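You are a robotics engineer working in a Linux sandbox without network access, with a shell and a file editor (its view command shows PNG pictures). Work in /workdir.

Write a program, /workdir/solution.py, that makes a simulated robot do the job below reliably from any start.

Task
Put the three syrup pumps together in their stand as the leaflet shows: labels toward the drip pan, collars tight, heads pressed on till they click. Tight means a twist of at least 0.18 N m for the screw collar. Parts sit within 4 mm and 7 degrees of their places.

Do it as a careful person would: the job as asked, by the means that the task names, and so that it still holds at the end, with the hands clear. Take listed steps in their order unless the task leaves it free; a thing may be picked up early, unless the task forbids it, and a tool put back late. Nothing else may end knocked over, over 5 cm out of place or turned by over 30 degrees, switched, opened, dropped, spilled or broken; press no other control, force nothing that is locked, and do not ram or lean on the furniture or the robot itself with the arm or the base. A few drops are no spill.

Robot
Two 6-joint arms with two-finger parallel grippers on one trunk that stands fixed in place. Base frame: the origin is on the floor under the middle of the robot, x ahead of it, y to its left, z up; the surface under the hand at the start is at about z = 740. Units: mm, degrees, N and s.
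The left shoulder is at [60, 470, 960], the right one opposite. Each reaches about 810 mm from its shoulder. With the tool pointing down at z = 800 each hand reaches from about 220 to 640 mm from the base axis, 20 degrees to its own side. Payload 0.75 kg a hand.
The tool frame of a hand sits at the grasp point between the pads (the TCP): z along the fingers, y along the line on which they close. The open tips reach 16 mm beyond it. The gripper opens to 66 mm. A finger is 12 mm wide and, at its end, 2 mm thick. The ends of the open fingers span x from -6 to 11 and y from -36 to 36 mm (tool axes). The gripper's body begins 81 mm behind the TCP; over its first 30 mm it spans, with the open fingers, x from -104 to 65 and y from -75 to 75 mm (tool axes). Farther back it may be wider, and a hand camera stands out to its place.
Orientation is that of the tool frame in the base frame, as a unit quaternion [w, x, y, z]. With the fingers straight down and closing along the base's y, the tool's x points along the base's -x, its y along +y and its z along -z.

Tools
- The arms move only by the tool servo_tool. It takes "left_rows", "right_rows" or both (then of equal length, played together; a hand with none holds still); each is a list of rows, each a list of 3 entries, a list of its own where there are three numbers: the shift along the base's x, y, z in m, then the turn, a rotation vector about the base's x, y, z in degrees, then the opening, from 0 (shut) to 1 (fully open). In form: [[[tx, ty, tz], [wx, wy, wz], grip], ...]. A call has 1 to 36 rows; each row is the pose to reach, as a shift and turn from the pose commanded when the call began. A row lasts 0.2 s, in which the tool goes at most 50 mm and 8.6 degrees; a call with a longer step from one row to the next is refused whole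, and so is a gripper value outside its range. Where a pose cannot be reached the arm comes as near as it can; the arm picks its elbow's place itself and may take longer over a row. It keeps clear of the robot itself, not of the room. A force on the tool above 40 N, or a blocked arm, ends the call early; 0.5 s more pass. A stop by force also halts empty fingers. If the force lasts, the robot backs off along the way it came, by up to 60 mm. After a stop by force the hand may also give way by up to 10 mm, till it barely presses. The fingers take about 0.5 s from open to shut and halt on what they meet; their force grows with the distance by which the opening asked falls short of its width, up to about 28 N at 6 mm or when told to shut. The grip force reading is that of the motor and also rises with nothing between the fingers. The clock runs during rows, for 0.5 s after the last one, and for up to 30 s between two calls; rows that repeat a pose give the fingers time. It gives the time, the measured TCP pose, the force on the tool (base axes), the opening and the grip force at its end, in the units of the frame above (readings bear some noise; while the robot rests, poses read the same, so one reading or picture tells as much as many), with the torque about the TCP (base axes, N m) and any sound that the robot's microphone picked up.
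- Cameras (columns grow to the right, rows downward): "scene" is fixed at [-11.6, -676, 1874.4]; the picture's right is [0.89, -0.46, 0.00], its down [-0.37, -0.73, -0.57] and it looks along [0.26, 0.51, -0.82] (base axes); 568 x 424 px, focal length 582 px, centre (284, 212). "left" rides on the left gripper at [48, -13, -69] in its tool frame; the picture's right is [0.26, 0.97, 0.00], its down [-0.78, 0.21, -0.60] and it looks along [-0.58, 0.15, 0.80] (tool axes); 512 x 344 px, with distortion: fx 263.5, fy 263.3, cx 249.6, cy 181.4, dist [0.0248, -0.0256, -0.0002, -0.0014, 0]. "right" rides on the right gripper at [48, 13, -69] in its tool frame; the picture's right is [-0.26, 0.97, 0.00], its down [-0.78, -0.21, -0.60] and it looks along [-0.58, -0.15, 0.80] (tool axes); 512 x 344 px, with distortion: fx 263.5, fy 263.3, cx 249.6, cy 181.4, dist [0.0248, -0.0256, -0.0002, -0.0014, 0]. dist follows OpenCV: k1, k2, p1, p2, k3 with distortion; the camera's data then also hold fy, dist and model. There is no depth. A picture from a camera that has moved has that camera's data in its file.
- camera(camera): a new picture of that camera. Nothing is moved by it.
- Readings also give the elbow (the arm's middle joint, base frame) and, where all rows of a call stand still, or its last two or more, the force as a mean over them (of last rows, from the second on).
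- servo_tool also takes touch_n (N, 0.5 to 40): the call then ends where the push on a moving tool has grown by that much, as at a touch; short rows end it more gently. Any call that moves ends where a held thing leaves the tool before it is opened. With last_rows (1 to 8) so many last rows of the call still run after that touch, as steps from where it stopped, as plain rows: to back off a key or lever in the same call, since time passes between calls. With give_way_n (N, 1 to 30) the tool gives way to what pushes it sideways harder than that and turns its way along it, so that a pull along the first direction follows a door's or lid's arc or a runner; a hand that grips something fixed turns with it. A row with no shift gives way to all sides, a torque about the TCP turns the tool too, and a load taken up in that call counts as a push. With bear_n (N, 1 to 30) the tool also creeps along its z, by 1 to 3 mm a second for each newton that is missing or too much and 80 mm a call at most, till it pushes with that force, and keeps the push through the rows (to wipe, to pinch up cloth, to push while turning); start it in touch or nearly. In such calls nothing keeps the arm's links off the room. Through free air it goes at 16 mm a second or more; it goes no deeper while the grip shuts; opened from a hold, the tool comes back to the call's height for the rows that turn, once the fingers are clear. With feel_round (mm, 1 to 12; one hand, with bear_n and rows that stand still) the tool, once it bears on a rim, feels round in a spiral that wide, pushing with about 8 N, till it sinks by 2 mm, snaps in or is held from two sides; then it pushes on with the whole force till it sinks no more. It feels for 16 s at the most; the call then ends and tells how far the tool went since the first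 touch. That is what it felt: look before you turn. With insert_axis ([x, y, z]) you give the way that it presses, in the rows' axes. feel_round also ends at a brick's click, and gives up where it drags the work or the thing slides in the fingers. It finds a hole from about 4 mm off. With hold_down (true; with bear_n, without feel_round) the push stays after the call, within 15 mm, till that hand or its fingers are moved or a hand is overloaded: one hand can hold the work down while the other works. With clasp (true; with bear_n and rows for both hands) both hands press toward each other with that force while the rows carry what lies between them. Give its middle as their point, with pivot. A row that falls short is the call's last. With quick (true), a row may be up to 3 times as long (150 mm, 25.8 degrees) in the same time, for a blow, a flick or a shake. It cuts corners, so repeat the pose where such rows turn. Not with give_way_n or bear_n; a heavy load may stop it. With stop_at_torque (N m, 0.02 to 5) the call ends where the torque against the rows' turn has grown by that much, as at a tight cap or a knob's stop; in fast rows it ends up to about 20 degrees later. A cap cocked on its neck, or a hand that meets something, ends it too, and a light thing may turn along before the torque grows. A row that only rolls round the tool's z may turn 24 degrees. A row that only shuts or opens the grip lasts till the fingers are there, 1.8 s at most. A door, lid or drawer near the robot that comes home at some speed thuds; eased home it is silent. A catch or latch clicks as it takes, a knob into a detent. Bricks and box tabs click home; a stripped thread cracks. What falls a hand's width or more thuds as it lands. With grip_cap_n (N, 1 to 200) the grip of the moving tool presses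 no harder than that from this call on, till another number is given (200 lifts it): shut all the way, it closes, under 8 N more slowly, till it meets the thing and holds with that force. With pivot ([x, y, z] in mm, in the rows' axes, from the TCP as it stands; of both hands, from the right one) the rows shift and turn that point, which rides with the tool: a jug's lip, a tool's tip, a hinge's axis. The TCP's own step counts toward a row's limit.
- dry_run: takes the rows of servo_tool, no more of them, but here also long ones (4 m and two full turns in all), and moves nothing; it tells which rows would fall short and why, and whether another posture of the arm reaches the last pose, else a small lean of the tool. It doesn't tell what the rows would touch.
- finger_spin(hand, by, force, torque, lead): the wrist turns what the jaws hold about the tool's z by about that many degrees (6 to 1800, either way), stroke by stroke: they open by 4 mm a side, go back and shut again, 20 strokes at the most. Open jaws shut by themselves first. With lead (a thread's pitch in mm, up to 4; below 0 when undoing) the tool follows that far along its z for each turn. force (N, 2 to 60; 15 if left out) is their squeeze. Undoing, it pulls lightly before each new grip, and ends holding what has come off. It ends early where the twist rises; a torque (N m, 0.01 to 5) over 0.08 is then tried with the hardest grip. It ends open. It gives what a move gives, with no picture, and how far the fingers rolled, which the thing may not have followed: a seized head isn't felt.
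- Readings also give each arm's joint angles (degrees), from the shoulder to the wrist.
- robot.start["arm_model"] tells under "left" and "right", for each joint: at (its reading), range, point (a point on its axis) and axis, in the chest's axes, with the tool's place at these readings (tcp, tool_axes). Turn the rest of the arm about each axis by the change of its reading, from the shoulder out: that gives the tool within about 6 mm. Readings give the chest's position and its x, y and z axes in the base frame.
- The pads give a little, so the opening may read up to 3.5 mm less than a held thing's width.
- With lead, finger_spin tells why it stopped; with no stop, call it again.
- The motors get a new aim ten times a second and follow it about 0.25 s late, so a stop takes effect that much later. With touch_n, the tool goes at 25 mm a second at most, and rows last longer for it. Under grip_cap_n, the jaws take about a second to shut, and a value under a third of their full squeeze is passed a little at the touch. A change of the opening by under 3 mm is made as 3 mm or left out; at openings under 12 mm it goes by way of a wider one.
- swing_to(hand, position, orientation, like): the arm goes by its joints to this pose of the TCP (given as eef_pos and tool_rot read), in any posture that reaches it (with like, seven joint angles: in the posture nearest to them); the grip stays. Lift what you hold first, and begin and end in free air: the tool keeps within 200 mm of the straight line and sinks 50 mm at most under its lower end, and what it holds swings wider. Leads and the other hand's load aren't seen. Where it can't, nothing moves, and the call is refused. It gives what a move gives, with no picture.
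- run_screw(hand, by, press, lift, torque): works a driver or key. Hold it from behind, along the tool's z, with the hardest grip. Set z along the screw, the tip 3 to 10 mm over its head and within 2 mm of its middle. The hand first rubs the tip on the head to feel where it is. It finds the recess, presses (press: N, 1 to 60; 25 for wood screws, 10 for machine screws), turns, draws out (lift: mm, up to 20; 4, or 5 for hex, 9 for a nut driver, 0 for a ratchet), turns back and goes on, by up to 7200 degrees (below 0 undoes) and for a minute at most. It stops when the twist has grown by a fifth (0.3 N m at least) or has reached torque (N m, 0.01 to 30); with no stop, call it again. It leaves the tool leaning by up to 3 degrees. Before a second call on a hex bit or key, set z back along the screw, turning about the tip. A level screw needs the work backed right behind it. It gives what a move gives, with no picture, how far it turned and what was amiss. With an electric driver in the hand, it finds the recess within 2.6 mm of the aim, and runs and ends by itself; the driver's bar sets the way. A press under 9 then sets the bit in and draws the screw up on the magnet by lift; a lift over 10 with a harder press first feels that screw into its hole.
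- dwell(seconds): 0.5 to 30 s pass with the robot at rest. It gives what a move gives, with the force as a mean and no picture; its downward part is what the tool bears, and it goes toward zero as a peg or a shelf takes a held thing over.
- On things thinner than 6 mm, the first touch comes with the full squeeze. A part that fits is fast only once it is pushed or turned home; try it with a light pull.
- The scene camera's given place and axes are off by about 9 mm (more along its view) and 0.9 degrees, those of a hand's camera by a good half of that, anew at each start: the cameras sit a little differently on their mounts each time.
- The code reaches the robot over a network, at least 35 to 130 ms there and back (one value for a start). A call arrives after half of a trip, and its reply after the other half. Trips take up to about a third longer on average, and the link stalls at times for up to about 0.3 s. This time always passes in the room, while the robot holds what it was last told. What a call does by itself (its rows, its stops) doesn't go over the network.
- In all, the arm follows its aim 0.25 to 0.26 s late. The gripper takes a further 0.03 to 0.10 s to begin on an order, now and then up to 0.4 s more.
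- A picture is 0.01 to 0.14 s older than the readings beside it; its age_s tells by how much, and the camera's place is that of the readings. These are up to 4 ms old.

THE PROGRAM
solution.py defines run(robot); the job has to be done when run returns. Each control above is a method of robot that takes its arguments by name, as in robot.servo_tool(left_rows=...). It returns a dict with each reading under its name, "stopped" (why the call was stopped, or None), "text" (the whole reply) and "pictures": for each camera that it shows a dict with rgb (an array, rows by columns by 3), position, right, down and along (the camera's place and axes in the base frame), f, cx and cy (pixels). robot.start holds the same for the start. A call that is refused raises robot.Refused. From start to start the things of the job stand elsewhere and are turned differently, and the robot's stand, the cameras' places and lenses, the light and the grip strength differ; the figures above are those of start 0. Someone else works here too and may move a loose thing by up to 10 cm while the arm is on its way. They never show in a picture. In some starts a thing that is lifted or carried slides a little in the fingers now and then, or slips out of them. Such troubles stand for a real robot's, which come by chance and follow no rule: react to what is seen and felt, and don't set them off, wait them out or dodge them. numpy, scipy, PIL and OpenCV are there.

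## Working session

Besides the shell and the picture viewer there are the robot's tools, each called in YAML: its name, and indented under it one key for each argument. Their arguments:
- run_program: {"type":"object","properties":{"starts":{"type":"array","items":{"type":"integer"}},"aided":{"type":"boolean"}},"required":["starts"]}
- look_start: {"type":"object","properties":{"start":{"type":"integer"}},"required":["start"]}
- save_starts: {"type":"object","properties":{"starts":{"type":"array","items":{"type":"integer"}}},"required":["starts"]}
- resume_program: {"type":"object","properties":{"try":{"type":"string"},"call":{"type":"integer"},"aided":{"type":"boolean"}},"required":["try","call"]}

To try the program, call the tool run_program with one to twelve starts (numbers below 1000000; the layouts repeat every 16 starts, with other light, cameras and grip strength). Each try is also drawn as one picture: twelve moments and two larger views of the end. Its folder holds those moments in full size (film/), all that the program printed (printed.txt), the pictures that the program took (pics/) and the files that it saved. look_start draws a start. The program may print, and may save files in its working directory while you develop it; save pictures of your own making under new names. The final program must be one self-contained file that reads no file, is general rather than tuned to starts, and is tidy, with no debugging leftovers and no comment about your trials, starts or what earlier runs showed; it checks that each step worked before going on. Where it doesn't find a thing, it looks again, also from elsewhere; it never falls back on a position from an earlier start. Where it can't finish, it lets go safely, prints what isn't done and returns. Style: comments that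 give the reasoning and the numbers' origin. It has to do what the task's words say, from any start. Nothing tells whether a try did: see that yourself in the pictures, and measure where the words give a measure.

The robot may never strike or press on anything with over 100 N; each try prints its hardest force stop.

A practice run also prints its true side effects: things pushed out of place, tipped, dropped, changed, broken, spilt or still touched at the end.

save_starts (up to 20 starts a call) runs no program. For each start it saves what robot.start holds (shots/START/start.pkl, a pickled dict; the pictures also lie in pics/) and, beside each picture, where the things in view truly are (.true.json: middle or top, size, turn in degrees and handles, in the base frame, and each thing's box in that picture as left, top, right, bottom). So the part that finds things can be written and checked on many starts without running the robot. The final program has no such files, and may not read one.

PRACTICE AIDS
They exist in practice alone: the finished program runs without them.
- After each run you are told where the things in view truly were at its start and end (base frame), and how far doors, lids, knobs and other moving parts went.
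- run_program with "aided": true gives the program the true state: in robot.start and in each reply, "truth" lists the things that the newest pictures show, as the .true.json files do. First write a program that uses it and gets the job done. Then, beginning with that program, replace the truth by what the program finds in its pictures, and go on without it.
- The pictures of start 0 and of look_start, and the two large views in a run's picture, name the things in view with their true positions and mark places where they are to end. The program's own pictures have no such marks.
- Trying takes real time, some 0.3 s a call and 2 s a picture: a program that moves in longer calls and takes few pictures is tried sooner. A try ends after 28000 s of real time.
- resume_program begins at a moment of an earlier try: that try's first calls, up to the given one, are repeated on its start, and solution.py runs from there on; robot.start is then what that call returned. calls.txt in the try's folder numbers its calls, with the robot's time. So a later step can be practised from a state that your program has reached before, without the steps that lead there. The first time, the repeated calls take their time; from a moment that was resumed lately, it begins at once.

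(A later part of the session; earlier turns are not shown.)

```bash
cd /workdir; cat dev/src/20_shapes.py dev/src/30_view.py
```

```text
# --------------------------------------------------------------------------------------
# The parts: sizes in mm from close-up pictures, z from the foot, the front toward -y
# --------------------------------------------------------------------------------------
class Shape:
    """The edges that show in a picture, and the solids that hide things or stand in the way."""

    def __init__(self, step):
        self.step, self.rows, self.boxes, self.cylinders = step, [], [], []

    def edge(self, points, along, radius=0., out=(0, 0, 0), side=0):
        """A rounded edge is given by its core line, its radius and the way that it faces."""
        ones = np.ones((len(points), 1))
        self.rows.append(np.c_[points, along * ones, out * ones, ones * [radius, side, len(self.rows)]])

    def line(self, a, b, *rounding):
        a, b = np.array(a, float), np.array(b, float)
        n = max(2, int(norm(b - a) / self.step))
        self.edge(a + np.outer((np.arange(n) + .5) / n, b - a), unit(b - a), *rounding)

    def rod(self, a, b, radius):
        for side in (-1, 1):
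            self.line(a, b, radius, (0, 0, 0), side)

    def ring(self, r, z, rounded=0., up=1):
        n = max(6, int(2 * r / self.step))
        for third in range(3):
            R = spin(2, (np.arange(n) / n + third) * 120)[:, :3, :3]
            self.edge(R @ [r - rounded, 0, z - up * rounded], R[:, :, 1], rounded, R @ unit(np.array([1., 0, up])))

    def rectangle(self, a, b, z, x=0, y=0, cut=0):
        for g in (-1, 1):
            self.line((x - a + cut, y + g * b, z), (x + a - cut, y + g * b, z))
            self.line((x + g * a, y - b + cut, z), (x + g * a, y + b - cut, z))

    def solid(self, a, b, z0, z1, x=0, y=0):
        self.boxes.append([[x - a, y - b, z0], [x + a, y + b, z1]])

    def posts(self, a, b, z0, z1, x=0, y=0):
        for g, h in ((-1, -1), (-1, 1), (1, -1), (1, 1)):
            self.line((x + g * a, y + h * b, z0), (x + g * a, y + h * b, z1))

    def block(self, a, b, z0, z1, x=0, y=0):
        self.solid(a, b, z0, z1, x, y)
        self.posts(a, b, z0, z1, x, y)
        self.rectangle(a, b, z0, x, y)
        self.rectangle(a, b, z1, x, y)

    def walls(self, a, b, thick, z0, z1, x=0, y=0):
        for g in (-1, 1):
            self.solid(thick / 2, b + thick, z0, z1, x + g * (a + thick / 2), y)
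            self.solid(a + thick, thick / 2, z0, z1, x, y + g * (b + thick / 2))

    def column(self, r, z0, z1):
        self.cylinders.append((r, z0, z1))
        self.rod((0, 0, z0 + 1), (0, 0, z1 - 1), r)

    def done(self):
        self.rows = np.vstack(self.rows)
        self.boxes = np.array(self.boxes, float).reshape(-1, 2, 3)
        corners = np.vstack([self.boxes.reshape(-1, 3)] + [[[-r, -r, a], [r, r, b]] for r, a, b in self.cylinders])
        self.low, self.high = corners.min(0), corners.max(0)
        self.middle, self.reach = (self.low + self.high) / 2, norm(self.high - self.low) / 2
        return self

    def outline(self, eye):
        """Points on the edges that face the eye, their directions and the edge each belongs to."""
        core, along, out = self.rows[:, :3], self.rows[:, 3:6], self.rows[:, 6:9]
        radius, side, group = self.rows[:, 9:].T
        sight = eye - core
        sight -= along * (sight * along).sum(1)[:, None]
        lean = np.minimum(radius / norm(sight), 1)[:, None]
        across = np.cross(along, unit(sight))
        across *= np.where(side, side, np.sign((across * out).sum(1)))[:, None]
        normal = lean * unit(sight) + np.sqrt(1 - lean ** 2) * across
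        # A rounded edge is crisp where it is the silhouette; face on, only a tight one shows.
        rim = (side != 0) | ((normal * out).sum(1) > .7)
        points = core + radius[:, None] * np.where(rim[:, None], normal, out)
        keep = (rim | (radius < 2)) & ~self.hides(eye, points)
        return points[keep], along[keep], group[keep].astype(int)

    def hides(self, eye, points, grown=-.3):
        """Which points lie behind the solids, as the eye sees them."""
        length = norm(points - eye)
        ray = (points - eye) / length[:, None]
        ray[np.abs(ray) < 1e-9] = 1e-9
        a, b = (self.boxes[:, 0, None] - grown - eye) / ray, (self.boxes[:, 1, None] + grown - eye) / ray
        spans = list(zip(np.minimum(a, b).max(2), np.maximum(a, b).min(2)))
        for r, z0, z1 in self.cylinders:
            A, B = (ray[:, :2] ** 2).sum(1), ray[:, :2] @ eye[:2]
            half = np.sqrt(np.maximum(B * B - A * (eye[:2] @ eye[:2] - (r + grown) ** 2), 0))
            a, b = (z0 - grown - eye[2]) / ray[:, 2], (z1 + grown - eye[2]) / ray[:, 2]
            spans.append((np.maximum((-B - half) / A, np.minimum(a, b)), np.minimum((half - B) / A, np.maximum(a, b))))
        return np.any([(near < far) & (near < length - 1.2) & (far > 0) for near, far in spans], axis=0)

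    def distance(self, points):
        """From each point to the nearest solid; negative inside."""
        flat = norm(points[..., :2])
        overs = [np.maximum(low - points, points - high) for low, high in self.boxes]
        overs += [np.stack([flat - r, np.maximum(z0 - points[..., 2], points[..., 2] - z1)], -1)
                  for r, z0, z1 in self.cylinders]
        return np.min([norm(np.maximum(o, 0)) + np.minimum(o.max(-1), 0) for o in overs], axis=0)


TABLE, BOARD = 740., 750.       # heights of the table and of the work board on it
FLOOR, RIM = 8., 34.            # the stand's plate, and the top of its pockets
POCKETS = [(-78, 30), (0, 30), (78, 30)]
PAN_PLACE = (0, -33)
NECK, FLANGE = 90., 76.         # a pump hangs in the neck by the underside of its flange


def stand_shape():
    s = Shape(5.)
    s.block(120, 70, 0, FLOOR)
    for x, y in POCKETS:
        s.walls(26, 26, 6, FLOOR, RIM, x, y)
        s.rectangle(26, 26, RIM, x, y)
        s.rectangle(32, 32, RIM, x, y)
        s.posts(32, 32, FLOOR, RIM, x, y)
    s.walls(97.5, 27, 5, FLOOR, 11, *PAN_PLACE)
    s.rectangle(97.5, 27, 11, *PAN_PLACE)
    s.rectangle(102.5, 32, 11, *PAN_PLACE)
    return s.done()


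def bottle_shape():
    s = Shape(2.5)
    r, half, shoulder = 3.5, 25., 70.
    a = half - r
    s.solid(half - 1, half - 1, 1, shoulder - 1)
    for R in spin(2, [0, 90, 180, 270])[:, :3, :3]:
        s.line(R @ [a, a, r], R @ [a, a, shoulder - r], r, R @ [.707, .707, 0])
        s.line(R @ [a, -a, r], R @ [a, a, r], r, R @ [.707, 0, -.707])
        s.line(R @ [a, -a, shoulder - r], R @ [a, a, shoulder - r], r, R @ [.707, 0, .707])
    s.column(13.1, shoulder + 3, NECK)
    s.ring(13.1, NECK)
    s.ring(8.1, NECK)
    return s.done()


def pan_shape():
    s = Shape(4.)
    s.solid(95, 24, 0, 1)
    s.walls(93.5, 22.5, 1.5, 0, 20)
    s.rectangle(94.8, 23.6, 19.5, cut=4)
    s.rectangle(94.8, 23.6, 0, cut=4)
    return s.done()


def grate_shape():
    s = Shape(3.)
    s.solid(90, 20, 0, 11)
    s.posts(90, 20, 0, 11)
    s.rectangle(90, 20, 11)
    for y in (-20, 20):
        s.line((-90, y, 0), (90, y, 0))
    s.block(15, 5, 11, 28)
    return s.done()


def pump_shape():
    s = Shape(1.5)
    s.column(2.7, 0, 52)
    s.column(7.2, 60, FLANGE)
    s.cylinders.append((13, FLANGE, 78))
    s.ring(13, FLANGE)
    s.ring(13, 78)
    s.column(6.7, 78, 91)
    s.column(3.5, 92, 108)
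    s.ring(3.5, 108, 1.)
    return s.done()


def rack_shape():
    s = Shape(4.)
    s.block(85, 22, 76, 84)
    s.block(85, 30, 0, 4)
    for x in (-81, 81):
        s.solid(4, 22, 4, 76, x)
        s.posts(4, 22, 4, 76, x)
    return s.done()


def collar_shape():
    s = Shape(1.5)
    s.column(18, 0, 18)
    s.ring(18, 0)
    s.ring(18, 18)
    s.ring(7.5, 18)
    return s.done()


def head_shape():
    s = Shape(1.5)
    s.column(12.3, 0, 22)
    s.ring(12.3, 0, 1., -1)
    s.ring(12.3, 22, 1.)
    s.rod((0, -14, 17), (0, -44, 17), 2.9)
    s.solid(2, 20, 15, 19, 0, -32)
    return s.done()


def board_shape():
    s = Shape(10.)
    s.solid(150, 400, -10, 0)
    s.rectangle(150, 400, 0)
    return s.done()


SHAPES = {'stand': stand_shape(), 'bottle': bottle_shape(), 'pan': pan_shape(), 'grate': grate_shape(),
          'pump': pump_shape(), 'rack': rack_shape(), 'collar': collar_shape(), 'head': head_shape(),
          'board': board_shape()}

# The fingers in the tool frame: a wedge that thickens from its tip up.
TIP = 14.66
SECTIONS = np.array([   # height over the tip; x from, to; y from, to (outward from the pad)
    [0, -1.8, 7.97, .05, 2.47],
    [20, -8.8, 12.1, 1.9, 10.9],
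    [42, -16.6, 16.6, 4., 20.2],
    [64, -24.3, 24., 6., 26.],
    [80, -30., 28., 7.5, 36.]])


def finger_edges(width):
    """The three crisp edges of each finger, which tie the camera to the fingertips."""
    s = Shape(1.5)
    (_, back, front, inner, outer), (h, back2, front2, inner2, outer2) = SECTIONS[[0, 2]]
    for g in (-1, 1):
        def at(x, y, height):
            return x, g * (width / 2 + y), TIP - height
        s.line(at(back + 1, inner, 0), at(front - 1, inner, 0))
        s.line(at(front, outer, 0), at(front2, outer2, h))
        s.line(at(back, inner, 0), at(back2, inner2, h))
    s.solid(1, 1, -200, -199)
    return s.done()


def finger_sections(width):
    """Corners of the fingers' cross-sections: finger, section, corner, xyz."""
    return np.array([[[(x, g * (width / 2 + y), TIP - h) for x in (x0, x1) for y in (y0, y1)]
                      for h, x0, x1, y0, y1 in SECTIONS] for g in (-1, 1)])


# --------------------------------------------------------------------------------------
# Fitting a shape to one picture
# --------------------------------------------------------------------------------------
FAINT = .03     # a step of 3 % in brightness per pixel counts as half an edge; grain stays below


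def edge_field(logged, faint=FAINT):
    """Edge strength (0 to 1) times cosine and sine of twice the edge's angle, for each pixel."""
    gx, gy = (cv2.Sobel(logged, cv2.CV_32F, *order, scale=1 / 8) for order in ((1, 0), (0, 1)))
    ones = np.ones((1, 3), np.float32)
    xx, yy, xy = (cv2.transform(product, ones) for product in (gx * gx, gy * gy, gx * gy))
    total = xx + yy + faint ** 2
    return cv2.merge([(xx - yy) / total, 2 * xy / total])


def doubled(normal):
    return np.c_[normal[:, 0] ** 2 - normal[:, 1] ** 2, 2 * normal[:, 0] * normal[:, 1]].astype(np.float32)


def pick(image, x, y):
    return cv2.remap(image, x.astype(np.float32), y.astype(np.float32), cv2.INTER_LINEAR,
                     borderMode=cv2.BORDER_REPLICATE)


def camera_pose(picture):
    axes = np.array([picture['right'], picture['down'], picture['along']]).T
    return frame(picture['position'], Rotation.from_matrix(axes).as_matrix())


class View:
    """One picture from a hand, with the joint angles and the opening at which it was taken."""

    def __init__(self, picture, side, q, width):
        self.side, self.q, self.width = side, q, width
        self.K = np.array([[picture['f'], 0, picture['cx']], [0, picture.get('fy', picture['f']), picture['cy']],
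                           [0, 0, 1]])
        self.rgb = cv2.undistort(picture['rgb'], self.K, np.array(picture.get('dist', np.zeros(5)), float))
        # In logarithms an edge counts by its contrast, whatever the light; 40 keeps dark grain small.
        self.logged = np.log(cv2.GaussianBlur(self.rgb.astype(np.float32), (0, 0), .6) + 40)
        self.field = None
        self.mask()

    def mask(self, mount=None):
        """Leave out the picture's border and, given the camera's pose on the hand, the fingers."""
        self.free = np.zeros(self.rgb.shape[:2], np.uint8)
        self.free[5:-5, 5:-5] = 1
        for finger in [] if mount is None else finger_sections(self.width):
            for pair in zip(finger, finger[1:]):
                hull = cv2.convexHull(np.round(self.project(mount, np.vstack(pair))).astype(np.int32))
                cv2.fillConvexPoly(self.free, hull, 0)
                cv2.polylines(self.free, [hull], True, 0, 8)

    def project(self, camera, points):
        p = (points - camera[:3, 3]) @ camera[:3, :3]
        return p[:, :2] / np.maximum(p[:, 2:], 5) * np.diag(self.K)[:2] + self.K[:2, 2]

    def shows(self, camera, points):
        u, v = np.clip(np.round(self.project(camera, points)), 0, np.array(self.free.shape[::-1]) - 1).astype(int).T
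        return (self.free[v, u] > 0) & ((points - camera[:3, 3]) @ camera[:3, 2] > 20)

    def unhidden(self, camera, points, others):
        seen = self.shows(camera, points)
        for shape, pose in others:
            back = inv(pose)
            if seen.any():
                seen[seen] = ~shape.hides(app(back, camera[:3, 3]), app(back, points[seen]), grown=.7)
        return seen

    def colours(self, camera, points):
        u = self.project(camera, points)
        return pick(self.rgb, u[:, :1], u[:, 1:])[:, 0].astype(float)

    def steps(self, u, normal, span):
        """Offset along the normal, and strength, of the likeliest edge near each point."""
        reach = int(2 * span + 2)
        k = np.arange(-reach - 1, reach + 1.1, .5)
        lines = u[:, None] + normal[:, None] * k[:, None]
        aside = (normal[:, ::-1] * [1.5, -1.5])[:, None]
        profile = sum(pick(self.logged, *np.moveaxis(lines + g * aside, -1, 0)) for g in (-1, 0, 1)) / 3
        slope = norm(profile[:, 3:] - profile[:, :-3]) / 1.5
        before, at, after = slope[:, :-2], slope[:, 1:-1], slope[:, 2:]
        offset = k[2:-3] + .25 + .25 * np.clip((after - before) / np.maximum(2 * at - after - before, 1e-6), -1, 1)
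        strength = ((at >= before) & (at > after)) * at ** 2 / (at ** 2 + FAINT ** 2)
        best = np.arange(len(u)), (strength / (1 + (offset / span) ** 2)).argmax(1)
        return offset[best], strength[best]


class Fit:
    """Where a shape lies in a view, given a guess of its pose and that guess's covariance.

    `move` nudges the guess onto the picture; `weight` and `pull` are the picture's own part
    of the normal equations; `share` of the `count` visible edge points lie on an edge.
    """

    def __init__(self, view, camera, shape, pose, cover, others=()):
        self.view, self.camera, self.shape, self.pose, self.others = view, camera, shape, pose, others
        self.move, self.share, self.count = np.zeros(6), 0., 0
        if not self.choose():
            return
        doubt = np.sqrt(np.einsum('nai,ij,naj->', self.motion, cover, self.motion) / self.count)
        if doubt > 2.5:
            self.search(cover, doubt)
        stiff = np.linalg.inv(cover)
        for span, anew in ((3., doubt > 2.5), (2., False), (1.4, doubt > 1), (1., False), (.8, False)):
            if anew and not self.choose():
                return
            self.align(stiff, span)

    def choose(self):
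        """Take up to 300 of the edge points that can be seen at the present pose."""
        pose = nudge(self.pose, self.move)
        points, along, group = self.shape.outline(app(inv(pose), self.camera[:3, 3]))
        seen = np.flatnonzero(self.view.unhidden(self.camera, app(pose, points), self.others))
        self.seen = len(seen) / max(len(points), 1)
        seen = seen[::len(seen) // 300 + 1]
        self.points, self.along, self.group, self.count = points[seen], along[seen], group[seen], len(seen)
        if self.count < 15:
            self.count = 0
            return False
        self.place()
        return True

    def place(self):
        """Where the points fall in the picture, and how they move there with the pose."""
        pose = nudge(self.pose, self.move)
        world = app(pose, self.points)
        self.u = self.view.project(self.camera, world)
        tangent = unit(self.view.project(self.camera, app(pose, self.points + .2 * self.along)) - self.u)
        self.normal = tangent[:, ::-1] * [1, -1]
        R = self.camera[:3, :3]
        p = (world - self.camera[:3, 3]) @ R
        self.scale = self.view.K[0, 0] / p[:, 2]
        slide = (R.T[:2] - (p[:, :2] / p[:, 2:])[..., None] * R[:, 2]) * self.scale[:, None, None]
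        self.motion = np.concatenate([slide, np.radians(np.cross((world - pose[:3, 3])[:, None], slide))], axis=2)

    def search(self, cover, doubt):
        """Try many poses on a blurred edge picture, then ever more finely round the best."""
        view = self.view
        if view.field is None:
            view.field = edge_field(view.logged) * view.free[..., None]
        rng = np.random.default_rng(0)
        root = np.linalg.cholesky(cover).T
        best, spread = np.zeros((1, 6)), 1.3
        while True:
            few = slice(None, None, self.count // 120 + 1)
            count = 3000 if doubt * spread > 8 else 600
            tries = best[rng.integers(len(best), size=count)] + spread * rng.standard_normal((count, 6))
            u = self.u[few] + ((tries @ root - self.move) @ self.motion[few].reshape(-1, 6).T).reshape(count, -1, 2)
            blur = np.clip(doubt * spread / 7, 1., 4.)
            found = pick(cv2.GaussianBlur(view.field, (0, 0), blur), u[..., 0], u[..., 1])
            score = (found * doubled(self.normal[few])).sum(2).mean(1) - .002 * (tries ** 2).sum(1)
            best = tries[np.argsort(-score)[:12]]
            self.move = best[0] @ root
            self.place()
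            if doubt * spread < 3:
                return
            spread /= 2.5

    def align(self, stiff, span):
        offset, strength = self.view.steps(self.u, self.normal, span)
        J = np.einsum('na,nai->ni', self.normal, self.motion)
        offset = offset + J @ self.move
        for _ in range(3):
            miss = offset - J @ self.move
            trust = strength / (1 + (miss / (.7 * span)) ** 2)
            # All points of one edge share its errors: 0.3 px in the picture, 0.12 mm in the model.
            company = np.bincount(self.group, trust)[self.group]
            w = trust / (.5 ** 2 + company * (.3 ** 2 + (.12 * self.scale) ** 2))
            self.weight, self.pull = J.T @ (J * w[:, None]), J.T @ (w * offset)
            self.move = np.linalg.solve(self.weight + stiff, self.pull)
        self.hit = strength * (np.abs(offset - J @ self.move) < .8 + .25 * self.scale)
        self.share = self.hit.mean()
        self.place()
```

```bash
cd /workdir; cat dev/src/40_world.py dev/src/50_arm.py
```

```text
# --------------------------------------------------------------------------------------
# What the program believes: the arms' reading errors and the pose of each thing
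# --------------------------------------------------------------------------------------
class Thing:
    def __init__(self, kind, slot):
        self.kind = self.name = kind
        self.shape, self.slot = SHAPES[kind], slot
        self.pose = np.eye(4)       # in the base frame, or in the tool frame while it is held
        self.holder = None          # the side of the hand that holds it
        self.base = None            # the thing that it sits in or on


class Body:
    """One arm's geometry with the errors of its readings.

    The errors are an offset for each joint, a shift of the whole arm, the camera's shift and
    turn on its mount, and a small part of the joint offsets that wanders with the posture.
    """
    OFFSETS, SHIFT, MOUNT, WANDER = slice(0, 6), slice(6, 9), slice(9, 15), slice(15, 21)
    # The hand lies "mostly 2 to 6 degrees" off, most of it at the wrist; the camera is
    # off by some mm, more along its view, and by half a degree.
    DOUBT = np.array([1, 1.2, 1.5, 2.5, 2.5, 2.5, 5, 5, 6, 3.5, 3.5, 9, .5, .5, .5] + [.06] * 6)

    def __init__(self, start, side, slot):
        self.side, self.slot = side, slot
        self.links = Linkage(start, side)
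        self.errors = np.zeros(21)
        self.q = self.seen_at = self.links.read(start, side)
        self.nominal = inv(self.links.forward(self.q)[0]) @ camera_pose(start['pictures'][side])

    @property
    def offsets(self):
        return self.errors[self.OFFSETS] + self.errors[self.WANDER]

    @property
    def mount(self):
        d = self.errors[self.MOUNT]
        return self.nominal @ frame(d[:3], rot(d[3:]))

    def tool(self, q=None):
        """Where the tool truly is at these readings."""
        return shifted(self.links.forward((self.q if q is None else q) + self.offsets)[0], self.errors[self.SHIFT])

    def solve(self, T):
        """The readings at which the tool truly has this pose."""
        return self.links.inverse(shifted(T, -self.errors[self.SHIFT])) - self.offsets


class World:
    """A Kalman filter over both arms' errors and all things' poses, fed by the edges in pictures."""
    FOUND = .45     # the share of a thing's edges that must show for it to count as seen

    def __init__(self, start):
        self.bodies = {side: Body(start, side, slice(21 * i, 21 * i + 21)) for i, side in enumerate(('left', 'right'))}
        self.things = []
        self.P = np.diag(np.tile(Body.DOUBT, 2) ** 2)

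    def add(self, kind, pose, doubt):
        n = len(self.P)
        self.P = np.pad(self.P, (0, 6))
        thing = Thing(kind, slice(n, n + 6))
        self.things.append(thing)
        self.put(thing, pose, doubt)
        return thing

    def put(self, thing, pose, doubt, holder=None):
        """Start a thing afresh at a pose, with these standard deviations of shift and turn."""
        thing.pose, thing.holder = pose, holder
        self.P[thing.slot], self.P[:, thing.slot] = 0, 0
        self.P[thing.slot, thing.slot] = np.diag(np.square(doubt))

    def all(self, kind):
        return [thing for thing in self.things if thing.kind == kind]

    def where(self, thing):
        return self.bodies[thing.holder].tool() @ thing.pose if thing.holder else thing.pose

    def load_of(self, thing):
        """The thing and all that sits on it."""
        return [thing] + [t for other in self.things if other.base is thing for t in self.load_of(other)]

    def loosen(self, thing, doubt):
        """The thing may have moved by so much, and what sits on it along with it."""
        G = np.zeros((len(self.P), 6))
        for other in self.load_of(thing):
            G[other.slot] = carry(other.pose[:3, 3] - thing.pose[:3, 3]) * doubt
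        self.P += G @ G.T

    def hand_motion(self, body, q, at):
        """How the errors shift and turn the hand at a point."""
        H = np.zeros((6, len(self.P)))
        own = H[:, body.slot]
        own[:, body.OFFSETS] = own[:, body.WANDER] = body.links.jacobian(q + body.offsets, at - body.errors[body.SHIFT])
        own[:3, body.SHIFT] = np.eye(3)
        return H

    def mount_motion(self, body, camera, at):
        H = np.zeros((6, len(self.P)))
        H[:, body.slot][:, body.MOUNT] = carry(at - camera[:3, 3]) @ np.kron(np.eye(2), camera[:3, :3])
        return H

    def camera(self, view):
        body = self.bodies[view.side]
        return body.tool(view.q) @ body.mount

    def fit(self, view, shape, pose, doubt=np.zeros(6), thing=None):
        """Fit a shape at a pose: a known thing's, or a guess with its own doubt."""
        body, camera, at = self.bodies[view.side], self.camera(view), pose[:3, 3]
        H = -self.hand_motion(body, view.q, at) - self.mount_motion(body, camera, at)
        if thing and thing.holder:
            holder = self.bodies[thing.holder]
            H += self.hand_motion(holder, holder.q, at)
            H[:, thing.slot] = np.kron(np.eye(2), holder.tool()[:3, :3])
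        elif thing:
            H[:, thing.slot] = np.eye(6)
        cover = H @ self.P @ H.T + np.diag(np.square(doubt) + 1e-4)
        fit = Fit(view, camera, shape, pose, cover, self.in_front(camera, shape, pose, thing))
        fit.H = H
        return fit

    def in_front(self, camera, shape, pose, but=None):
        """The things that may hide some of a shape from a camera."""
        def cone(shape, pose):
            sight = app(pose, shape.middle) - camera[:3, 3]
            return unit(sight), np.arcsin(min(shape.reach / norm(sight), 1))
        axis, half = cone(shape, pose)
        others = [(t.shape, self.where(t)) for t in self.things if t is not but]
        return [other for other, (a, h) in zip(others, (cone(*o) for o in others))
                if np.arccos(np.clip(a @ axis, -1, 1)) < half + h]

    def update(self, H, weight, pull):
        PH = self.P @ H.T
        gain = PH @ np.linalg.inv(np.eye(len(H)) + weight @ H @ PH)
        change = gain @ pull
        self.P -= gain @ weight @ PH.T
        self.P = (self.P + self.P.T) / 2
        for body in self.bodies.values():
            body.errors += change[body.slot]
        for thing in self.things:
            thing.pose = nudge(thing.pose, change[thing.slot])

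    def pin(self, thing, pose, doubt):
        """Take it as known that the thing has this pose, to within these standard deviations."""
        weight = np.diag(1 / np.square(doubt))
        self.update(np.eye(len(self.P))[thing.slot], weight, weight @ gap(pose, thing.pose))

    def see_fingers(self, view):
        """The fingers' outline tells how the camera sits on the hand."""
        body = self.bodies[view.side]
        view.mask()
        H = -self.mount_motion(body, body.mount, np.zeros(3))
        fit = Fit(view, body.mount, finger_edges(view.width), np.eye(4), H @ self.P @ H.T + 1e-4 * np.eye(6))
        view.field = None
        if fit.share > .7:
            self.update(H, fit.weight, fit.pull)
        return fit.share

    def see(self, view):
        """Correct everything by one picture; gives the fit of each thing that it should show."""
        body = self.bodies[view.side]
        # The wandering part is forgotten over some 25 degrees of travel, and a little at each picture.
        keep = min(.97, np.exp(-norm(view.q - body.seen_at) / 25))
        body.seen_at = view.q
        wander = np.arange(len(self.P))[body.slot][body.WANDER]
        body.errors[body.WANDER] *= keep
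        self.P[wander] *= keep
        self.P[:, wander] *= keep
        self.P[wander, wander] += (1 - keep ** 2) * body.DOUBT[body.WANDER] ** 2
        view.mask(body.mount)
        fits = {}
        # Large things first: they steady the camera's pose for the small ones.
        for thing in sorted(self.things, key=lambda t: (t.kind == 'board', -t.shape.reach)):
            fit = self.fit(view, thing.shape, self.where(thing), thing=thing)
            if fit.count:
                fits[thing] = fit
                if fit.share > self.FOUND:
                    self.update(fit.H, fit.weight, fit.pull)
        return fits


# --------------------------------------------------------------------------------------
# Moving a soft arm to within a fraction of a millimetre
# --------------------------------------------------------------------------------------
OPEN = 66.


class Slipped(Trouble):
    """The held thing has left the fingers."""


class Arm:
    """Aims each joint past its target by what sag and friction will take away again."""
    STIFFNESS = np.radians([200, 285, 227, 60, 60, 20])     # N m per degree

    def __init__(self, robot, body):
        self.robot, self.body, self.side, self.links = robot, body, body.side, body.links
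        self.aim = body.q.copy()            # the commanded pose, as joint angles
        self.bias = -self.sag(body.q)       # the part of the lag that no model explains
        self.way = np.zeros(6)              # how each joint last moved
        self.opening = OPEN
        self.held = None
        self.take(robot.start)

    def take(self, reply):
        self.body.q = self.links.read(reply, self.side)
        self.width = reply[self.side + '_gripper_width']
        self.reply = reply

    def stretch(self, q):
        a, b = self.links.lengths[:2] * np.sin(np.radians([q[1] + self.links.crook, q[1] + q[2]]))
        return (a + b - 450) / 100

    def sag(self, q):
        return np.array([0, -.58, .1, 0, 0, 0]) * self.stretch(q)

    def friction(self, q):
        """Half of each joint's dead band, taken a little small so that a reversal never overshoots."""
        return .85 * np.array([.27, .77 + .16 * self.stretch(q), .3, .15, .08, .3])

    def follow(self, path, force=0., **options):
        """Run through joint angles, one to a row, and end pushing down with a force."""
        aims, last = [self.aim], self.body.q
        for i, q in enumerate(path):
            moving = np.abs(q - last) > .06
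            self.way, last = np.where(moving, np.sign(q - last), self.way), np.where(moving, q, last)
            push = np.degrees(self.links.jacobian(q)[2]) * -1e-3 * np.ravel(force)[min(i, np.size(force) - 1)]
            aim = q + self.bias + self.sag(q) + self.friction(q) * self.way + push / self.STIFFNESS
            step = gap(self.links.forward(aim)[0], self.links.forward(aims[-1])[0])
            parts = int(max(norm(step[:3]) / 42, norm(step[3:]) / 7.5)) + 1     # a row's limits: 50 mm, 8.6 degrees
            aims += list(np.linspace(aims[-1], aim, parts + 1)[1:])
        for i in range(1, len(aims), 36):
            self.send(aims[i:i + 36], **options)

    def send(self, aims, **options):
        here = self.links.forward(self.aim)[0]
        steps = [gap(self.links.forward(aim)[0], here) for aim in aims]
        rows = [[(d[:3] / 1000).tolist(), d[3:].tolist(), self.opening / OPEN] for d in steps]
        self.take(self.robot.servo_tool(**{self.side + '_rows': rows}, **options))
        self.aim = aims[-1]
        stopped = self.reply['stopped']
        if stopped:
            self.resume('measured one' in stopped)
            raise Trouble(stopped)

    def resume(self, at_rest=False):
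        """After a stop or one of the robot's own routines, the command is near where the arm is."""
        q = self.body.q
        self.aim, self.way = q + (0 if at_rest else self.bias + self.sag(q)), np.zeros(6)

    def set_fingers(self, opening, **options):
        self.opening = min(opening, OPEN)
        self.send([self.aim], **options)

    def pose(self):
        return self.body.tool()

    def glide(self, goal, pace=6., learn=True, **options):
        """A straight move at `pace` mm a row, slowing at the end so that the joints do not swing on."""
        start = self.pose()
        d = gap(goal, start)
        rows = int(max(norm(d[:3]) / pace, norm(d[3:]) / 3)) + 1
        shares = np.sin(np.linspace(0, np.pi / 2, rows + rows // 2 + 1)[1:])
        path = self.body.solve(np.array([nudge(start, d * share) for share in shares]))
        self.follow(path, **options)
        if learn:
            self.learn(path[-1])

    def learn(self, wanted):
        # Each call ends about 0.5 mm astray by chance, so a small miss is only half believed.
        miss = wanted - self.body.q
        self.bias += np.clip(miss, -2, 2) * np.where(np.abs(miss) > .35, .9, .55)

    def miss(self, goal, point=(0, 0, 0)):
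        """How far a point of the hand is from where it should be, and the turn that is missing."""
        here = self.pose()
        return np.r_[app(goal, point) - app(here, point), gap(goal, here)[3:]]

    def settle(self, goal, within=1., point=(0, 0, 0), calls=8):
        """Correct until the hand is within so many mm sideways; height and turn matter less."""
        for _ in range(calls):
            miss = self.miss(goal, point)
            if norm(miss[:2]) < within and abs(miss[2]) < 1.6 * within and norm(miss[3:]) < .9 * within:
                return True
            self.glide(goal)
        return False
```

```bash
cd /workdir; cat dev/src/60_plan.py dev/src/70_job.py dev/src/90_dev.py dev/x1.py dev/build.sh dev/lib.py
```

```text
# --------------------------------------------------------------------------------------
# Planning: what the arms reach, what the hands would touch, where to grip
# --------------------------------------------------------------------------------------
def lattice(*axes):
    return np.stack(np.meshgrid(*axes, indexing='ij'), -1).reshape(-1, len(axes))


def hand_balls(width):
    """The hand as balls (x, y, z, radius) in the tool frame."""
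    corners = finger_sections(width)
    fingers = [a + (b - a) * share for finger in corners for a, b in zip(finger, finger[1:]) for share in (0, .5)]
    fingers = np.vstack([np.vstack([c, (c[:2] + c[2:]) / 2]) for c in fingers])
    palm = lattice(np.linspace(-92, 53, 7), np.linspace(-63, 63, 6), [-95])
    rest = [[57, 15, -81, 19], [57, -15, -81, 19], [0, 0, -150, 55], [-70, 0, -135, 40], [0, 0, -200, 50]]
    return np.vstack([np.pad(fingers, ((0, 0), (0, 1))), np.c_[palm, np.full(len(palm), 15)], rest])


def thing_balls(shape):
    """A thing as points on its outside."""
    points = [lattice(*(np.linspace(a, b, int((b - a) / 25) + 2) for a, b in box.T)) for box in shape.boxes]
    for r, z0, z1 in shape.cylinders:
        rim = spin(2, np.arange(6) * 60)[:, :3, 0] * r
        points += [rim + UP * z for z in np.linspace(z0, z1, int((z1 - z0) / 20) + 2)]
    return np.pad(np.vstack(points), ((0, 0), (0, 1)))


def room(poses, balls, obstacles, far=40.):
    """For each pose of the balls, the least distance to the obstacles or the table, up to `far`."""
    points = np.einsum('nij,bj->nbi', poses[:, :3, :3], balls[:, :3]) + poses[:, None, :3, 3]
    radii = np.broadcast_to(balls[:, 3], points.shape[:2])
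    least = np.minimum(points[..., 2] - radii - TABLE, far)
    for shape, pose in obstacles:
        local = (points - pose[:3, 3]) @ pose[:3, :3]
        near = np.maximum(shape.low - local, local - shape.high).max(-1) - radii < far
        if near.any():
            least[near] = np.minimum(least[near], shape.distance(local[near]) - radii[near])
    return least.min(1)


def strain(body, poses):
    """How awkward the arm is at each pose: about 0 at ease, infinite out of range.

    A nearly straight elbow or wrist turns the joints' friction into large errors of the hand.
    """
    q = body.solve(poses)
    bend = np.minimum(q[..., 2], q[..., 2] + body.offsets[2]) - body.links.crook
    inside = ((q > body.links.range[:, 0] + 7) & (q < body.links.range[:, 1] - 7)).all(-1)
    inside &= (bend > 17) & (q[..., 2] < 160) & (q[..., 4] > 17) & (np.abs(q[..., 3]) < 100)
    cost = (np.maximum(55 - bend, 0) / 25) ** 2 + (np.maximum(40 - q[..., 4], 0) / 20) ** 2 + (q[..., 3] / 70) ** 2
    return np.where(inside, cost + (q[..., 5] / 200) ** 2, np.inf)


class Grips:
    """Ways to hold a thing: the tool's pose in its frame, the width gripped, the opening beforehand."""
    PAD = (3., 0., 8.)      # the middle of the pads' lower ends, in the tool frame

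    def __init__(self, spots, tilts=(0, 10, 20, 28, 36, 44, -12)):
        rows = [(upright(x, y, z, yaw) @ spin(1, 180 - tilt) @ frame(np.negative(self.PAD)), width, slack, cost)
                for x, y, z, yaws, width, slack, cost in spots for yaw in yaws for tilt in tilts]
        self.poses, self.widths, slack, self.costs = (np.array(column) for column in zip(*rows))
        self.openings = np.minimum(self.widths + slack, OPEN)


AROUND = np.arange(0, 360, 15)
GRIPS = {
    'bottle': Grips([(0, 0, 81, AROUND, 26, 18, 0)]),
    # Round the whole pan the rear finger would meet the bottles, so it is pinched by a wall.
    'pan': Grips([(x, y, 13, (0, 180), 1.5, 16, abs(x) / 40) for x in (-35, 0, 35) for y in (-23.3, 23.3)]),
    'grate': Grips([(0, 0, 22, (0, 180), 10, 16, 0), (0, 0, 22, (90, 270), 30, 16, .5)]),
    'pump': Grips([(0, 0, 88, AROUND, 13.4, 16, 0)]),
    'collar': Grips([(0, 0, 11, AROUND, 36, 16, 0)]),
    # The fingers keep 55 degrees or more away from the spout.
    'head': Grips([(0, 0, 13, [a + b for a in (90, 270) for b in range(-35, 36, 14)], 24.6, 16, 0)]),
}


# --------------------------------------------------------------------------------------
# Looking, picking and placing
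# --------------------------------------------------------------------------------------
class Hands:
    def __init__(self, robot):
        self.robot = robot
        self.world = World(robot.start)
        self.arms = {side: Arm(robot, body) for side, body in self.world.bodies.items()}

    def obstacles(self, but=()):
        return [(t.shape, t.pose) for t in self.world.things if not t.holder and t not in but]

    def balls(self, arm):
        """The hand and what it holds."""
        balls = hand_balls(max(arm.width, arm.opening))
        if arm.held:
            load = thing_balls(arm.held.shape)
            balls = np.vstack([balls, np.c_[app(arm.held.pose, load[:, :3]), load[:, 3]]])
        return balls

    def lifted(self, arm, pose, by):
        """Joint angles for a pose raised by so much, drawn in toward the shoulder if that is too far."""
        pose = raised(pose, by)
        wrist = app(pose, -UP * arm.links.lengths[2]) - arm.links.shoulder
        level = np.sqrt(max(590 ** 2 - wrist[2] ** 2, 1))
        return arm.body.solve(shifted(pose, np.r_[wrist[:2] * min(level / norm(wrist[:2]) - 1, 0), 0]))

    def travel(self, arm, goal, floor=0.):
        """Up, across and down again, no higher than it takes to pass everything by 20 mm."""
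        for other in self.arms.values():
            if other is not arm:
                self.park(other)
        arm.parked = False
        self.go(arm, goal, floor)

    def go(self, arm, goal, floor=0.):
        start, balls, obstacles = arm.pose(), self.balls(arm), self.obstacles()
        ends = room(np.array([start, goal]), balls, obstacles)
        low = min(start[2, 3], goal[2, 3])
        for level in np.arange(low, 1150, 20):
            rises = np.maximum(max(level, floor) - np.array([start[2, 3], goal[2, 3]]), 0)
            across = np.linspace(self.lifted(arm, start, rises[0]), self.lifted(arm, goal, rises[1]), 25)
            gaps = room(np.array([arm.body.tool(q) for q in across]), balls, obstacles)
            if gaps.min() >= (20 if norm(goal[:3, 3] - start[:3, 3]) > 40 else min(20, ends.min() - 1)):
                break
        way = [arm.body.q] + [self.lifted(arm, start, h) for h in np.linspace(0, rises[0], 6)[1:]] + list(across)
        way += [self.lifted(arm, goal, h) for h in np.linspace(rises[1], 0, 6)[1:]]
        way = np.array(way)
        poses = np.array([arm.links.forward(q)[0] for q in way])
        steps = np.array([gap(a, b) for a, b in zip(poses[1:], poses)])
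        clock = np.r_[0, np.cumsum(np.maximum(norm(steps[:, :3]) / 22, norm(steps[:, 3:]) / 4.5) + 1e-6)]
        ticks = clock[-1] * (1 - np.cos(np.linspace(0, np.pi, int(clock[-1]) + 4)[1:])) / 2
        arm.follow(np.array([np.interp(ticks, clock, joint) for joint in way.T]).T)
        arm.learn(way[-1])

    def park(self, arm):
        """Out to its own side, high above everything."""
        if not getattr(arm, 'parked', False):
            out = np.sign(arm.links.shoulder[1])
            self.go(arm, upright(330, out * 470, 1030) @ spin(1, 180))
            arm.parked = True

    def snap(self, arm):
        picture = self.robot.camera(camera=arm.side)['pictures'][arm.side]
        q = arm.links.inverse(camera_pose(picture) @ inv(arm.body.nominal))
        return View(picture, arm.side, q, arm.width)

    def look(self, arm):
        view = self.snap(arm)
        return self.world.see(view)

    def vantage(self, arm, target, distance, earlier=(), floor=0.):
        """A pose from which the camera sees a point clear of the fingers, unlike the earlier ones."""
        yaw, tilt, roll = lattice(np.arange(0, 360, 15), [-12, 0, 15, 30, 42], [-15, 0, 15]).T
        poses = spin(2, yaw) @ spin(1, 180 - tilt) @ spin(0, roll)
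        eye = poses @ arm.body.mount
        sight = eye[:, :3, :3] @ unit(np.array([0, -.22, 1]))
        poses[:, :3, 3] = target - sight * distance - eye[:, :3, 3]
        cost = .5 * strain(arm.body, poses) + (tilt_of(poses) - 180) ** 2 / 50 ** 2
        cost += norm(arm.body.solve(poses) - arm.body.q) / 200
        cost[poses[:, 2, 3] < floor] = np.inf
        for before in earlier:
            cost += 3 * np.exp(-(norm(sight - before) / .45) ** 2)
        order = np.argsort(cost)[:np.isfinite(cost).sum()]
        clear = order[room(poses[order], self.balls(arm), self.obstacles()) > 22] if len(order) else order
        return (poses[clear[0]], sight[clear[0]]) if len(clear) else (None, None)

    def usable(self, arm, grips, pose, rise, but):
        """The cost of each grip with the thing at a pose, coming down onto it from `rise` above."""
        tools = pose @ grips.poses
        cost = strain(arm.body, tools) + .5 * strain(arm.body, raised(tools, rise))
        cost += ((180 - tilt_of(tools)) / 35) ** 2
        obstacles = self.obstacles(but)
        for opening in np.unique(grips.openings):
            some = np.isfinite(cost) & (grips.openings == opening)
            if some.any():
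                gaps = np.min([room(raised(tools[some], h), hand_balls(opening), obstacles, 15) for h in (0, 20)], 0)
                cost[some] += np.where(gaps > 1, np.exp(-gaps / 3) * 3, np.inf)
        return cost

    def plan(self, thing, goals, rise):
        """The cheapest arm, grip and goal to take a thing to one of some poses."""
        grips, best = GRIPS[thing.kind], (np.inf, None, None, None)
        for arm in self.arms.values():
            taking = self.usable(arm, grips, thing.pose, 45, [thing]) + grips.costs
            for i, goal in enumerate(goals if np.isfinite(taking).any() else []):
                cost = taking + 1.5 * self.usable(arm, grips, goal, rise, [thing])
                if cost.min() < best[0]:
                    best = cost.min(), arm, cost.argmin(), i
        return best

    def take(self, arm, thing, grip):
        grips = GRIPS[thing.kind]
        hold = grips.poses[grip]
        arm.opening = OPEN
        self.travel(arm, raised(thing.pose @ hold, 45))
        self.world.loosen(thing, [1.5, 1.5, 0, 0, 0, 1.5])
        fits = self.look(arm)
        if thing not in fits or fits[thing].share < World.FOUND:
            raise Trouble('not there')
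        arm.opening = grips.openings[grip]
        arm.glide(raised(thing.pose @ hold, 22))
        arm.settle(raised(thing.pose @ hold, 22), 1.5)
        self.look(arm)
        arm.glide(raised(thing.pose @ hold, 4))
        arm.glide(thing.pose @ hold)
        arm.settle(thing.pose @ hold, .8)
        before = arm.pose()
        arm.set_fingers(0)
        print('  width', arm.width, grips.widths[grip], gap(arm.pose(), before).round(1))
        in_hand = inv(arm.pose()) @ thing.pose
        in_hand[1, 3] = inv(hold)[1, 3]
        self.world.put(thing, in_hand, [1, .4, 1, 1.5, 2, 2], arm.side)
        arm.held, thing.base = thing, None
        return in_hand

    def release(self, arm, base=None, opening=None):
        thing = arm.held
        pose = self.world.where(thing)
        arm.set_fingers(opening or arm.width + 14)
        self.world.put(thing, pose, [1.5, 1.5, 2, 2, 2, 2])
        arm.held, thing.base = None, base

    def insert(self, arm, base, seat, gate, within=.5, past=5.):
        """Bring the held thing down to its seat on a base; `gate` mm above that it has to be in line."""
        thing, world = arm.held, self.world

        def tool(height, aside=(0, 0)):
            return base.pose @ seat @ frame((*aside, height)) @ inv(thing.pose)

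        def height():
            return (inv(base.pose @ seat) @ world.where(thing))[2, 3]

        self.travel(arm, tool(gate + 22))
        world.loosen(base, [1, 1, 0, 0, 0, .5])
        world.loosen(thing, [1.5, .3, 1.5, 1, 3, 3])
        self.look(arm)
        for aside in [(0, 0), (0, 0), (1, 0), (-1, 0), (0, 1), (0, -1)]:
            arm.glide(tool(gate + 7, aside))
            arm.glide(tool(gate + 4, aside))
            self.look(arm)
            ok = arm.settle(tool(gate + 2.5, aside), within, thing.pose[:3, 3])
            m0 = arm.miss(tool(gate + 2.5, aside), thing.pose[:3, 3])
            arm.glide(tool(gate - past, aside), 2., learn=False)
            print('  try', aside, ok, m0.round(1), arm.miss(tool(gate - past, aside), thing.pose[:3, 3]).round(1), 'h', height().round(1), arm.reply[arm.side + '_force'])
            if height() < gate - past / 2:
                break
        else:
            raise Trouble('no way in')
        return tool, height
import pickle, time as _time
np.set_printoptions(precision=2, suppress=True, linewidth=170)
KIND={'pump stand':'stand','drip pan':'pan','drip grate':'grate','screw collar':'collar','pump head':'head','pump':'pump','pump drainer':'rack','maple work board':'board'}
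class Recorder:
    """dev: counts calls, keeps replies"""
    def __init__(s,robot): s._r=robot; s.start=robot.start; s.Refused=robot.Refused; s.n=0; s.truth=[robot.start.get('truth',[])]; s.calls=[]
    def __getattr__(s,name):
        f=getattr(s._r,name)
        def call(**k):
            r=f(**k); s.n+=1
            if name=='camera': s.truth.append(r.get('truth',[]))
            else:
                s.calls.append((s.n,name,{a:b for a,b in k.items() if 'rows' not in a},{a:b for a,b in r.items() if a not in('pictures','truth')}))
            return r
        return call
LOG=[]; SENT=[]; REC=[None]
def snapshot(w):
    return dict(P=w.P.astype(np.float32),bodies={h:dict(errors=b.errors.copy(),q=b.q.copy(),seen_at=b.seen_at.copy(),nominal=b.nominal.copy()) for h,b in w.bodies.items()},
        things=[dict(kind=t.kind,name=t.name,pose=t.pose.copy(),holder=t.holder,base=w.things.index(t.base) if t.base else None) for t in w.things])
_see=World.see
def see(w,view,*a,**k):
    s=snapshot(w); f=_see(w,view,*a,**k)
    LOG.append(dict(n=getattr(view,'n',0),world=s,side=view.side,q=view.q,width=view.width,K=view.K,png=cv2.imencode('.png',view.rgb)[1],truth=getattr(view,'truth',None),shares={w.things.index(t):float(x.share) for t,x in f.items()}))
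    return f
World.see=see
_snap=Hands.snap
def snap(s,arm):
    v=_snap(s,arm); v.n=s.robot.n; v.truth=s.robot.truth[-1]; return v
Hands.snap=snap
_send=Arm.send
def send(s,aims,**k):
    try: _send(s,aims,**k)
    finally: SENT.append((s.robot.n,s.side,aims[-1].copy(),s.body.q.copy(),s.width,s.reply[s.side+'_force'],s.reply[s.side+'_moment'],s.reply['stopped']))
Arm.send=send
def save_log(rec):
    st={k:v for k,v in rec.start.items()}
    pickle.dump(dict(views=LOG,sent=SENT,calls=rec.calls,start=st),open('log.pkl','wb'))
def truth_items(lists):
    th={}
    for l in lists:
        for t in l: th[t['name'],tuple(t['centre'])]=t
    out=[]
    for t in th.values():
        k='bottle' if 'bottle' in t['name'] else KIND.get(t['name'])
        if k is None or t.get('tilt',0)>3: continue
        T=upright(*t['centre'][:2],t['foot_top_z'][0],t['yaw'])
        if k=='head': T=T@frame((0,20,0))
        if k=='board': T=raised(T@spin(2,90),10)
        out.append((k,t['name'].split()[0] if k=='bottle' else k,T))
    return out
def stub_survey(H):
    w=H.world; views=[]
    for arm in H.arms.values():
        out=np.sign(arm.links.shoulder[1]); sights=[]
        for y in (60,60,60,200,330,330):
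            pose,s=H.vantage(arm,np.array([450,out*y,760]),300,sights,floor=950); sights=(sights+[s])[-2:]
            H.travel(arm,pose,950); views.append(H.snap(arm))
    for k,name,T in truth_items(H.robot.truth):
        w.add(k,T,[.5,.5,.2,.05,.05,.5] if k not in('pump','collar') else [.5,.5,.2,.5,.5,.01]).name=name
    for v in views[::3]: w.see_fingers(v)
    for v in views: w.see(v)
    for b in w.bodies.values(): print(b.errors[:15])
def dev_run(robot,job):
    import traceback
    rec=Recorder(robot)
    try: job(rec)
    except Exception: print('call',rec.n,traceback.format_exc()[-900:])
    finally: save_log(rec); print('calls',rec.n,'cpu',round(_time.process_time()))
def move_in(H,thing,base,seats,gate,within=.5,past=5.,rise=40):
    cost,arm,grip,i=H.plan(thing,[base.pose@s for s in seats],gate+22)
    print('#',H.robot.n,thing.name,'plan',round(cost,2),arm and arm.side,grip,i,arm and (180-tilt_of(thing.pose@GRIPS[thing.kind].poses[grip])).round())
    if arm is None: return None
    p0=H.take(arm,thing,grip); arm.glide(raised(arm.pose(),rise),10); f=H.look(arm); print('  inhand',gap(thing.pose,p0),f[thing].share if thing in f else None)
    return (arm,)+H.insert(arm,base,seats[i],gate,within,past)
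def seat(H,arm,base,tool,height,hs):
    for h in hs:
        arm.glide(tool(h),3.,learn=False); print('  down',h,height().round(1),arm.miss(tool(h)).round(1),arm.reply[arm.side+'_force'],arm.reply['text'][-80:] if 'click' in arm.reply['text'] else '')
def leave(H,arm,base,up=40):
    t=arm.held; H.release(arm,base); arm.glide(raised(arm.pose(),up),8); arm.opening=OPEN; arm.glide(raised(arm.pose(),10)); f=H.look(arm)
    print('  left',gap(inv(base.pose)@t.pose,np.eye(4)),f[t].share if t in f else None)
def job(robot):
    H=Hands(robot); w=H.world; stub_survey(H); stand=w.all('stand')[0]
    B={t.name:t for t in w.all('bottle')}; B=[B[n] for n in('honey','mustard','molasses')]
    order=sorted(range(3),key=lambda i:app(stand.pose,(*POCKETS[i],0))[1])
    for i in order:
        r=move_in(H,B[i],stand,[frame((*POCKETS[i],FLOOR))],RIM-FLOOR)
        if r: arm,tool,height=r; seat(H,arm,stand,tool,height,(8,2,-2,-4)); leave(H,arm,stand)
    pan=w.all('pan')[0]; grate=w.all('grate')[0]
    r=move_in(H,pan,stand,[upright(*PAN_PLACE,FLOOR,a) for a in(0,180)],3,.8)
    if r:
        arm,tool,height=r; seat(H,arm,stand,tool,height,(-4,)); leave(H,arm,stand)
        r=move_in(H,grate,pan,[upright(0,0,1,a) for a in(0,180)],19,1.)
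        if r: arm,tool,height=r; seat(H,arm,pan,tool,height,(5,0,-3)); leave(H,arm,pan)
    for i,p in zip(order[::-1],w.all('pump')):
        r=move_in(H,p,B[i],[upright(0,0,NECK-FLANGE,a) for a in range(0,360,30)],FLANGE,1.2,12,rise=88)
        if r: arm,tool,height=r; seat(H,arm,B[i],tool,height,(30,22,14,6,0,-3)); leave(H,arm,B[i]); print('#',robot.n)
def run(robot): dev_run(robot,job)
#!/bin/bash
cd /workdir; cat dev/src/[0-9]*.py "$@" > solution.py; python -c "compile(open('solution.py').read(),'s','exec')"
import pickle,glob,sys,time,json
for f in sorted(glob.glob('/workdir/dev/src/[0-8]*.py')): exec(compile(open(f).read(),f,'exec'))
np.set_printoptions(precision=2, suppress=True, linewidth=170)
KIND={'pump stand':'stand','drip pan':'pan','drip grate':'grate','screw collar':'collar','pump head':'head','pump':'pump','pump drainer':'rack','maple work board':'board'}
def truth_items(L,st):
    th={}
    for l in [st]+L:
        for t in l.get('truth',[]): th[t['name'],tuple(t['centre'])]=t
    out=[]
    for t in th.values():
        k='bottle' if 'bottle' in t['name'] else KIND.get(t['name'])
        if k is None or t.get('tilt',0)>3: continue
        T=upright(*t['centre'][:2],t['foot_top_z'][0],t['yaw'])
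        if k=='head': T=T@frame((0,20,0))
        if k=='board': T=raised(T@spin(2,90),10)
        out.append((k,T))
    return out
def draw(world,view,fits,sc=2,gamma=.75,mask=True):
    im=cv2.resize((255*(view.rgb[:,:,::-1]/255.)**gamma).astype(np.uint8),None,fx=sc,fy=sc,interpolation=cv2.INTER_CUBIC)
    if mask:
        cs,_=cv2.findContours(cv2.resize(view.free,None,fx=sc,fy=sc,interpolation=cv2.INTER_NEAREST),cv2.RETR_LIST,cv2.CHAIN_APPROX_NONE); cv2.drawContours(im,cs,-1,(255,128,0),1)
    for f in fits:
        if f.count:
            for u,h in zip(f.u,f.hit): cv2.circle(im,tuple(int(round(x)) for x in (u+.5)*sc-.5),1,(0,200,0) if h>.4 else (0,0,255),-1 if sc>1.5 else 1)
    return np.ascontiguousarray(im[::-1,::-1])
def sheet(ims,cols=2,name='/workdir/dev/v.png'):
    ims=list(ims); cols=min(cols,len(ims))
    while len(ims)%cols: ims.append(np.zeros_like(ims[0]))
    cv2.imwrite(name,np.vstack([np.hstack(ims[i:i+cols]) for i in range(0,len(ims),cols)]))
```

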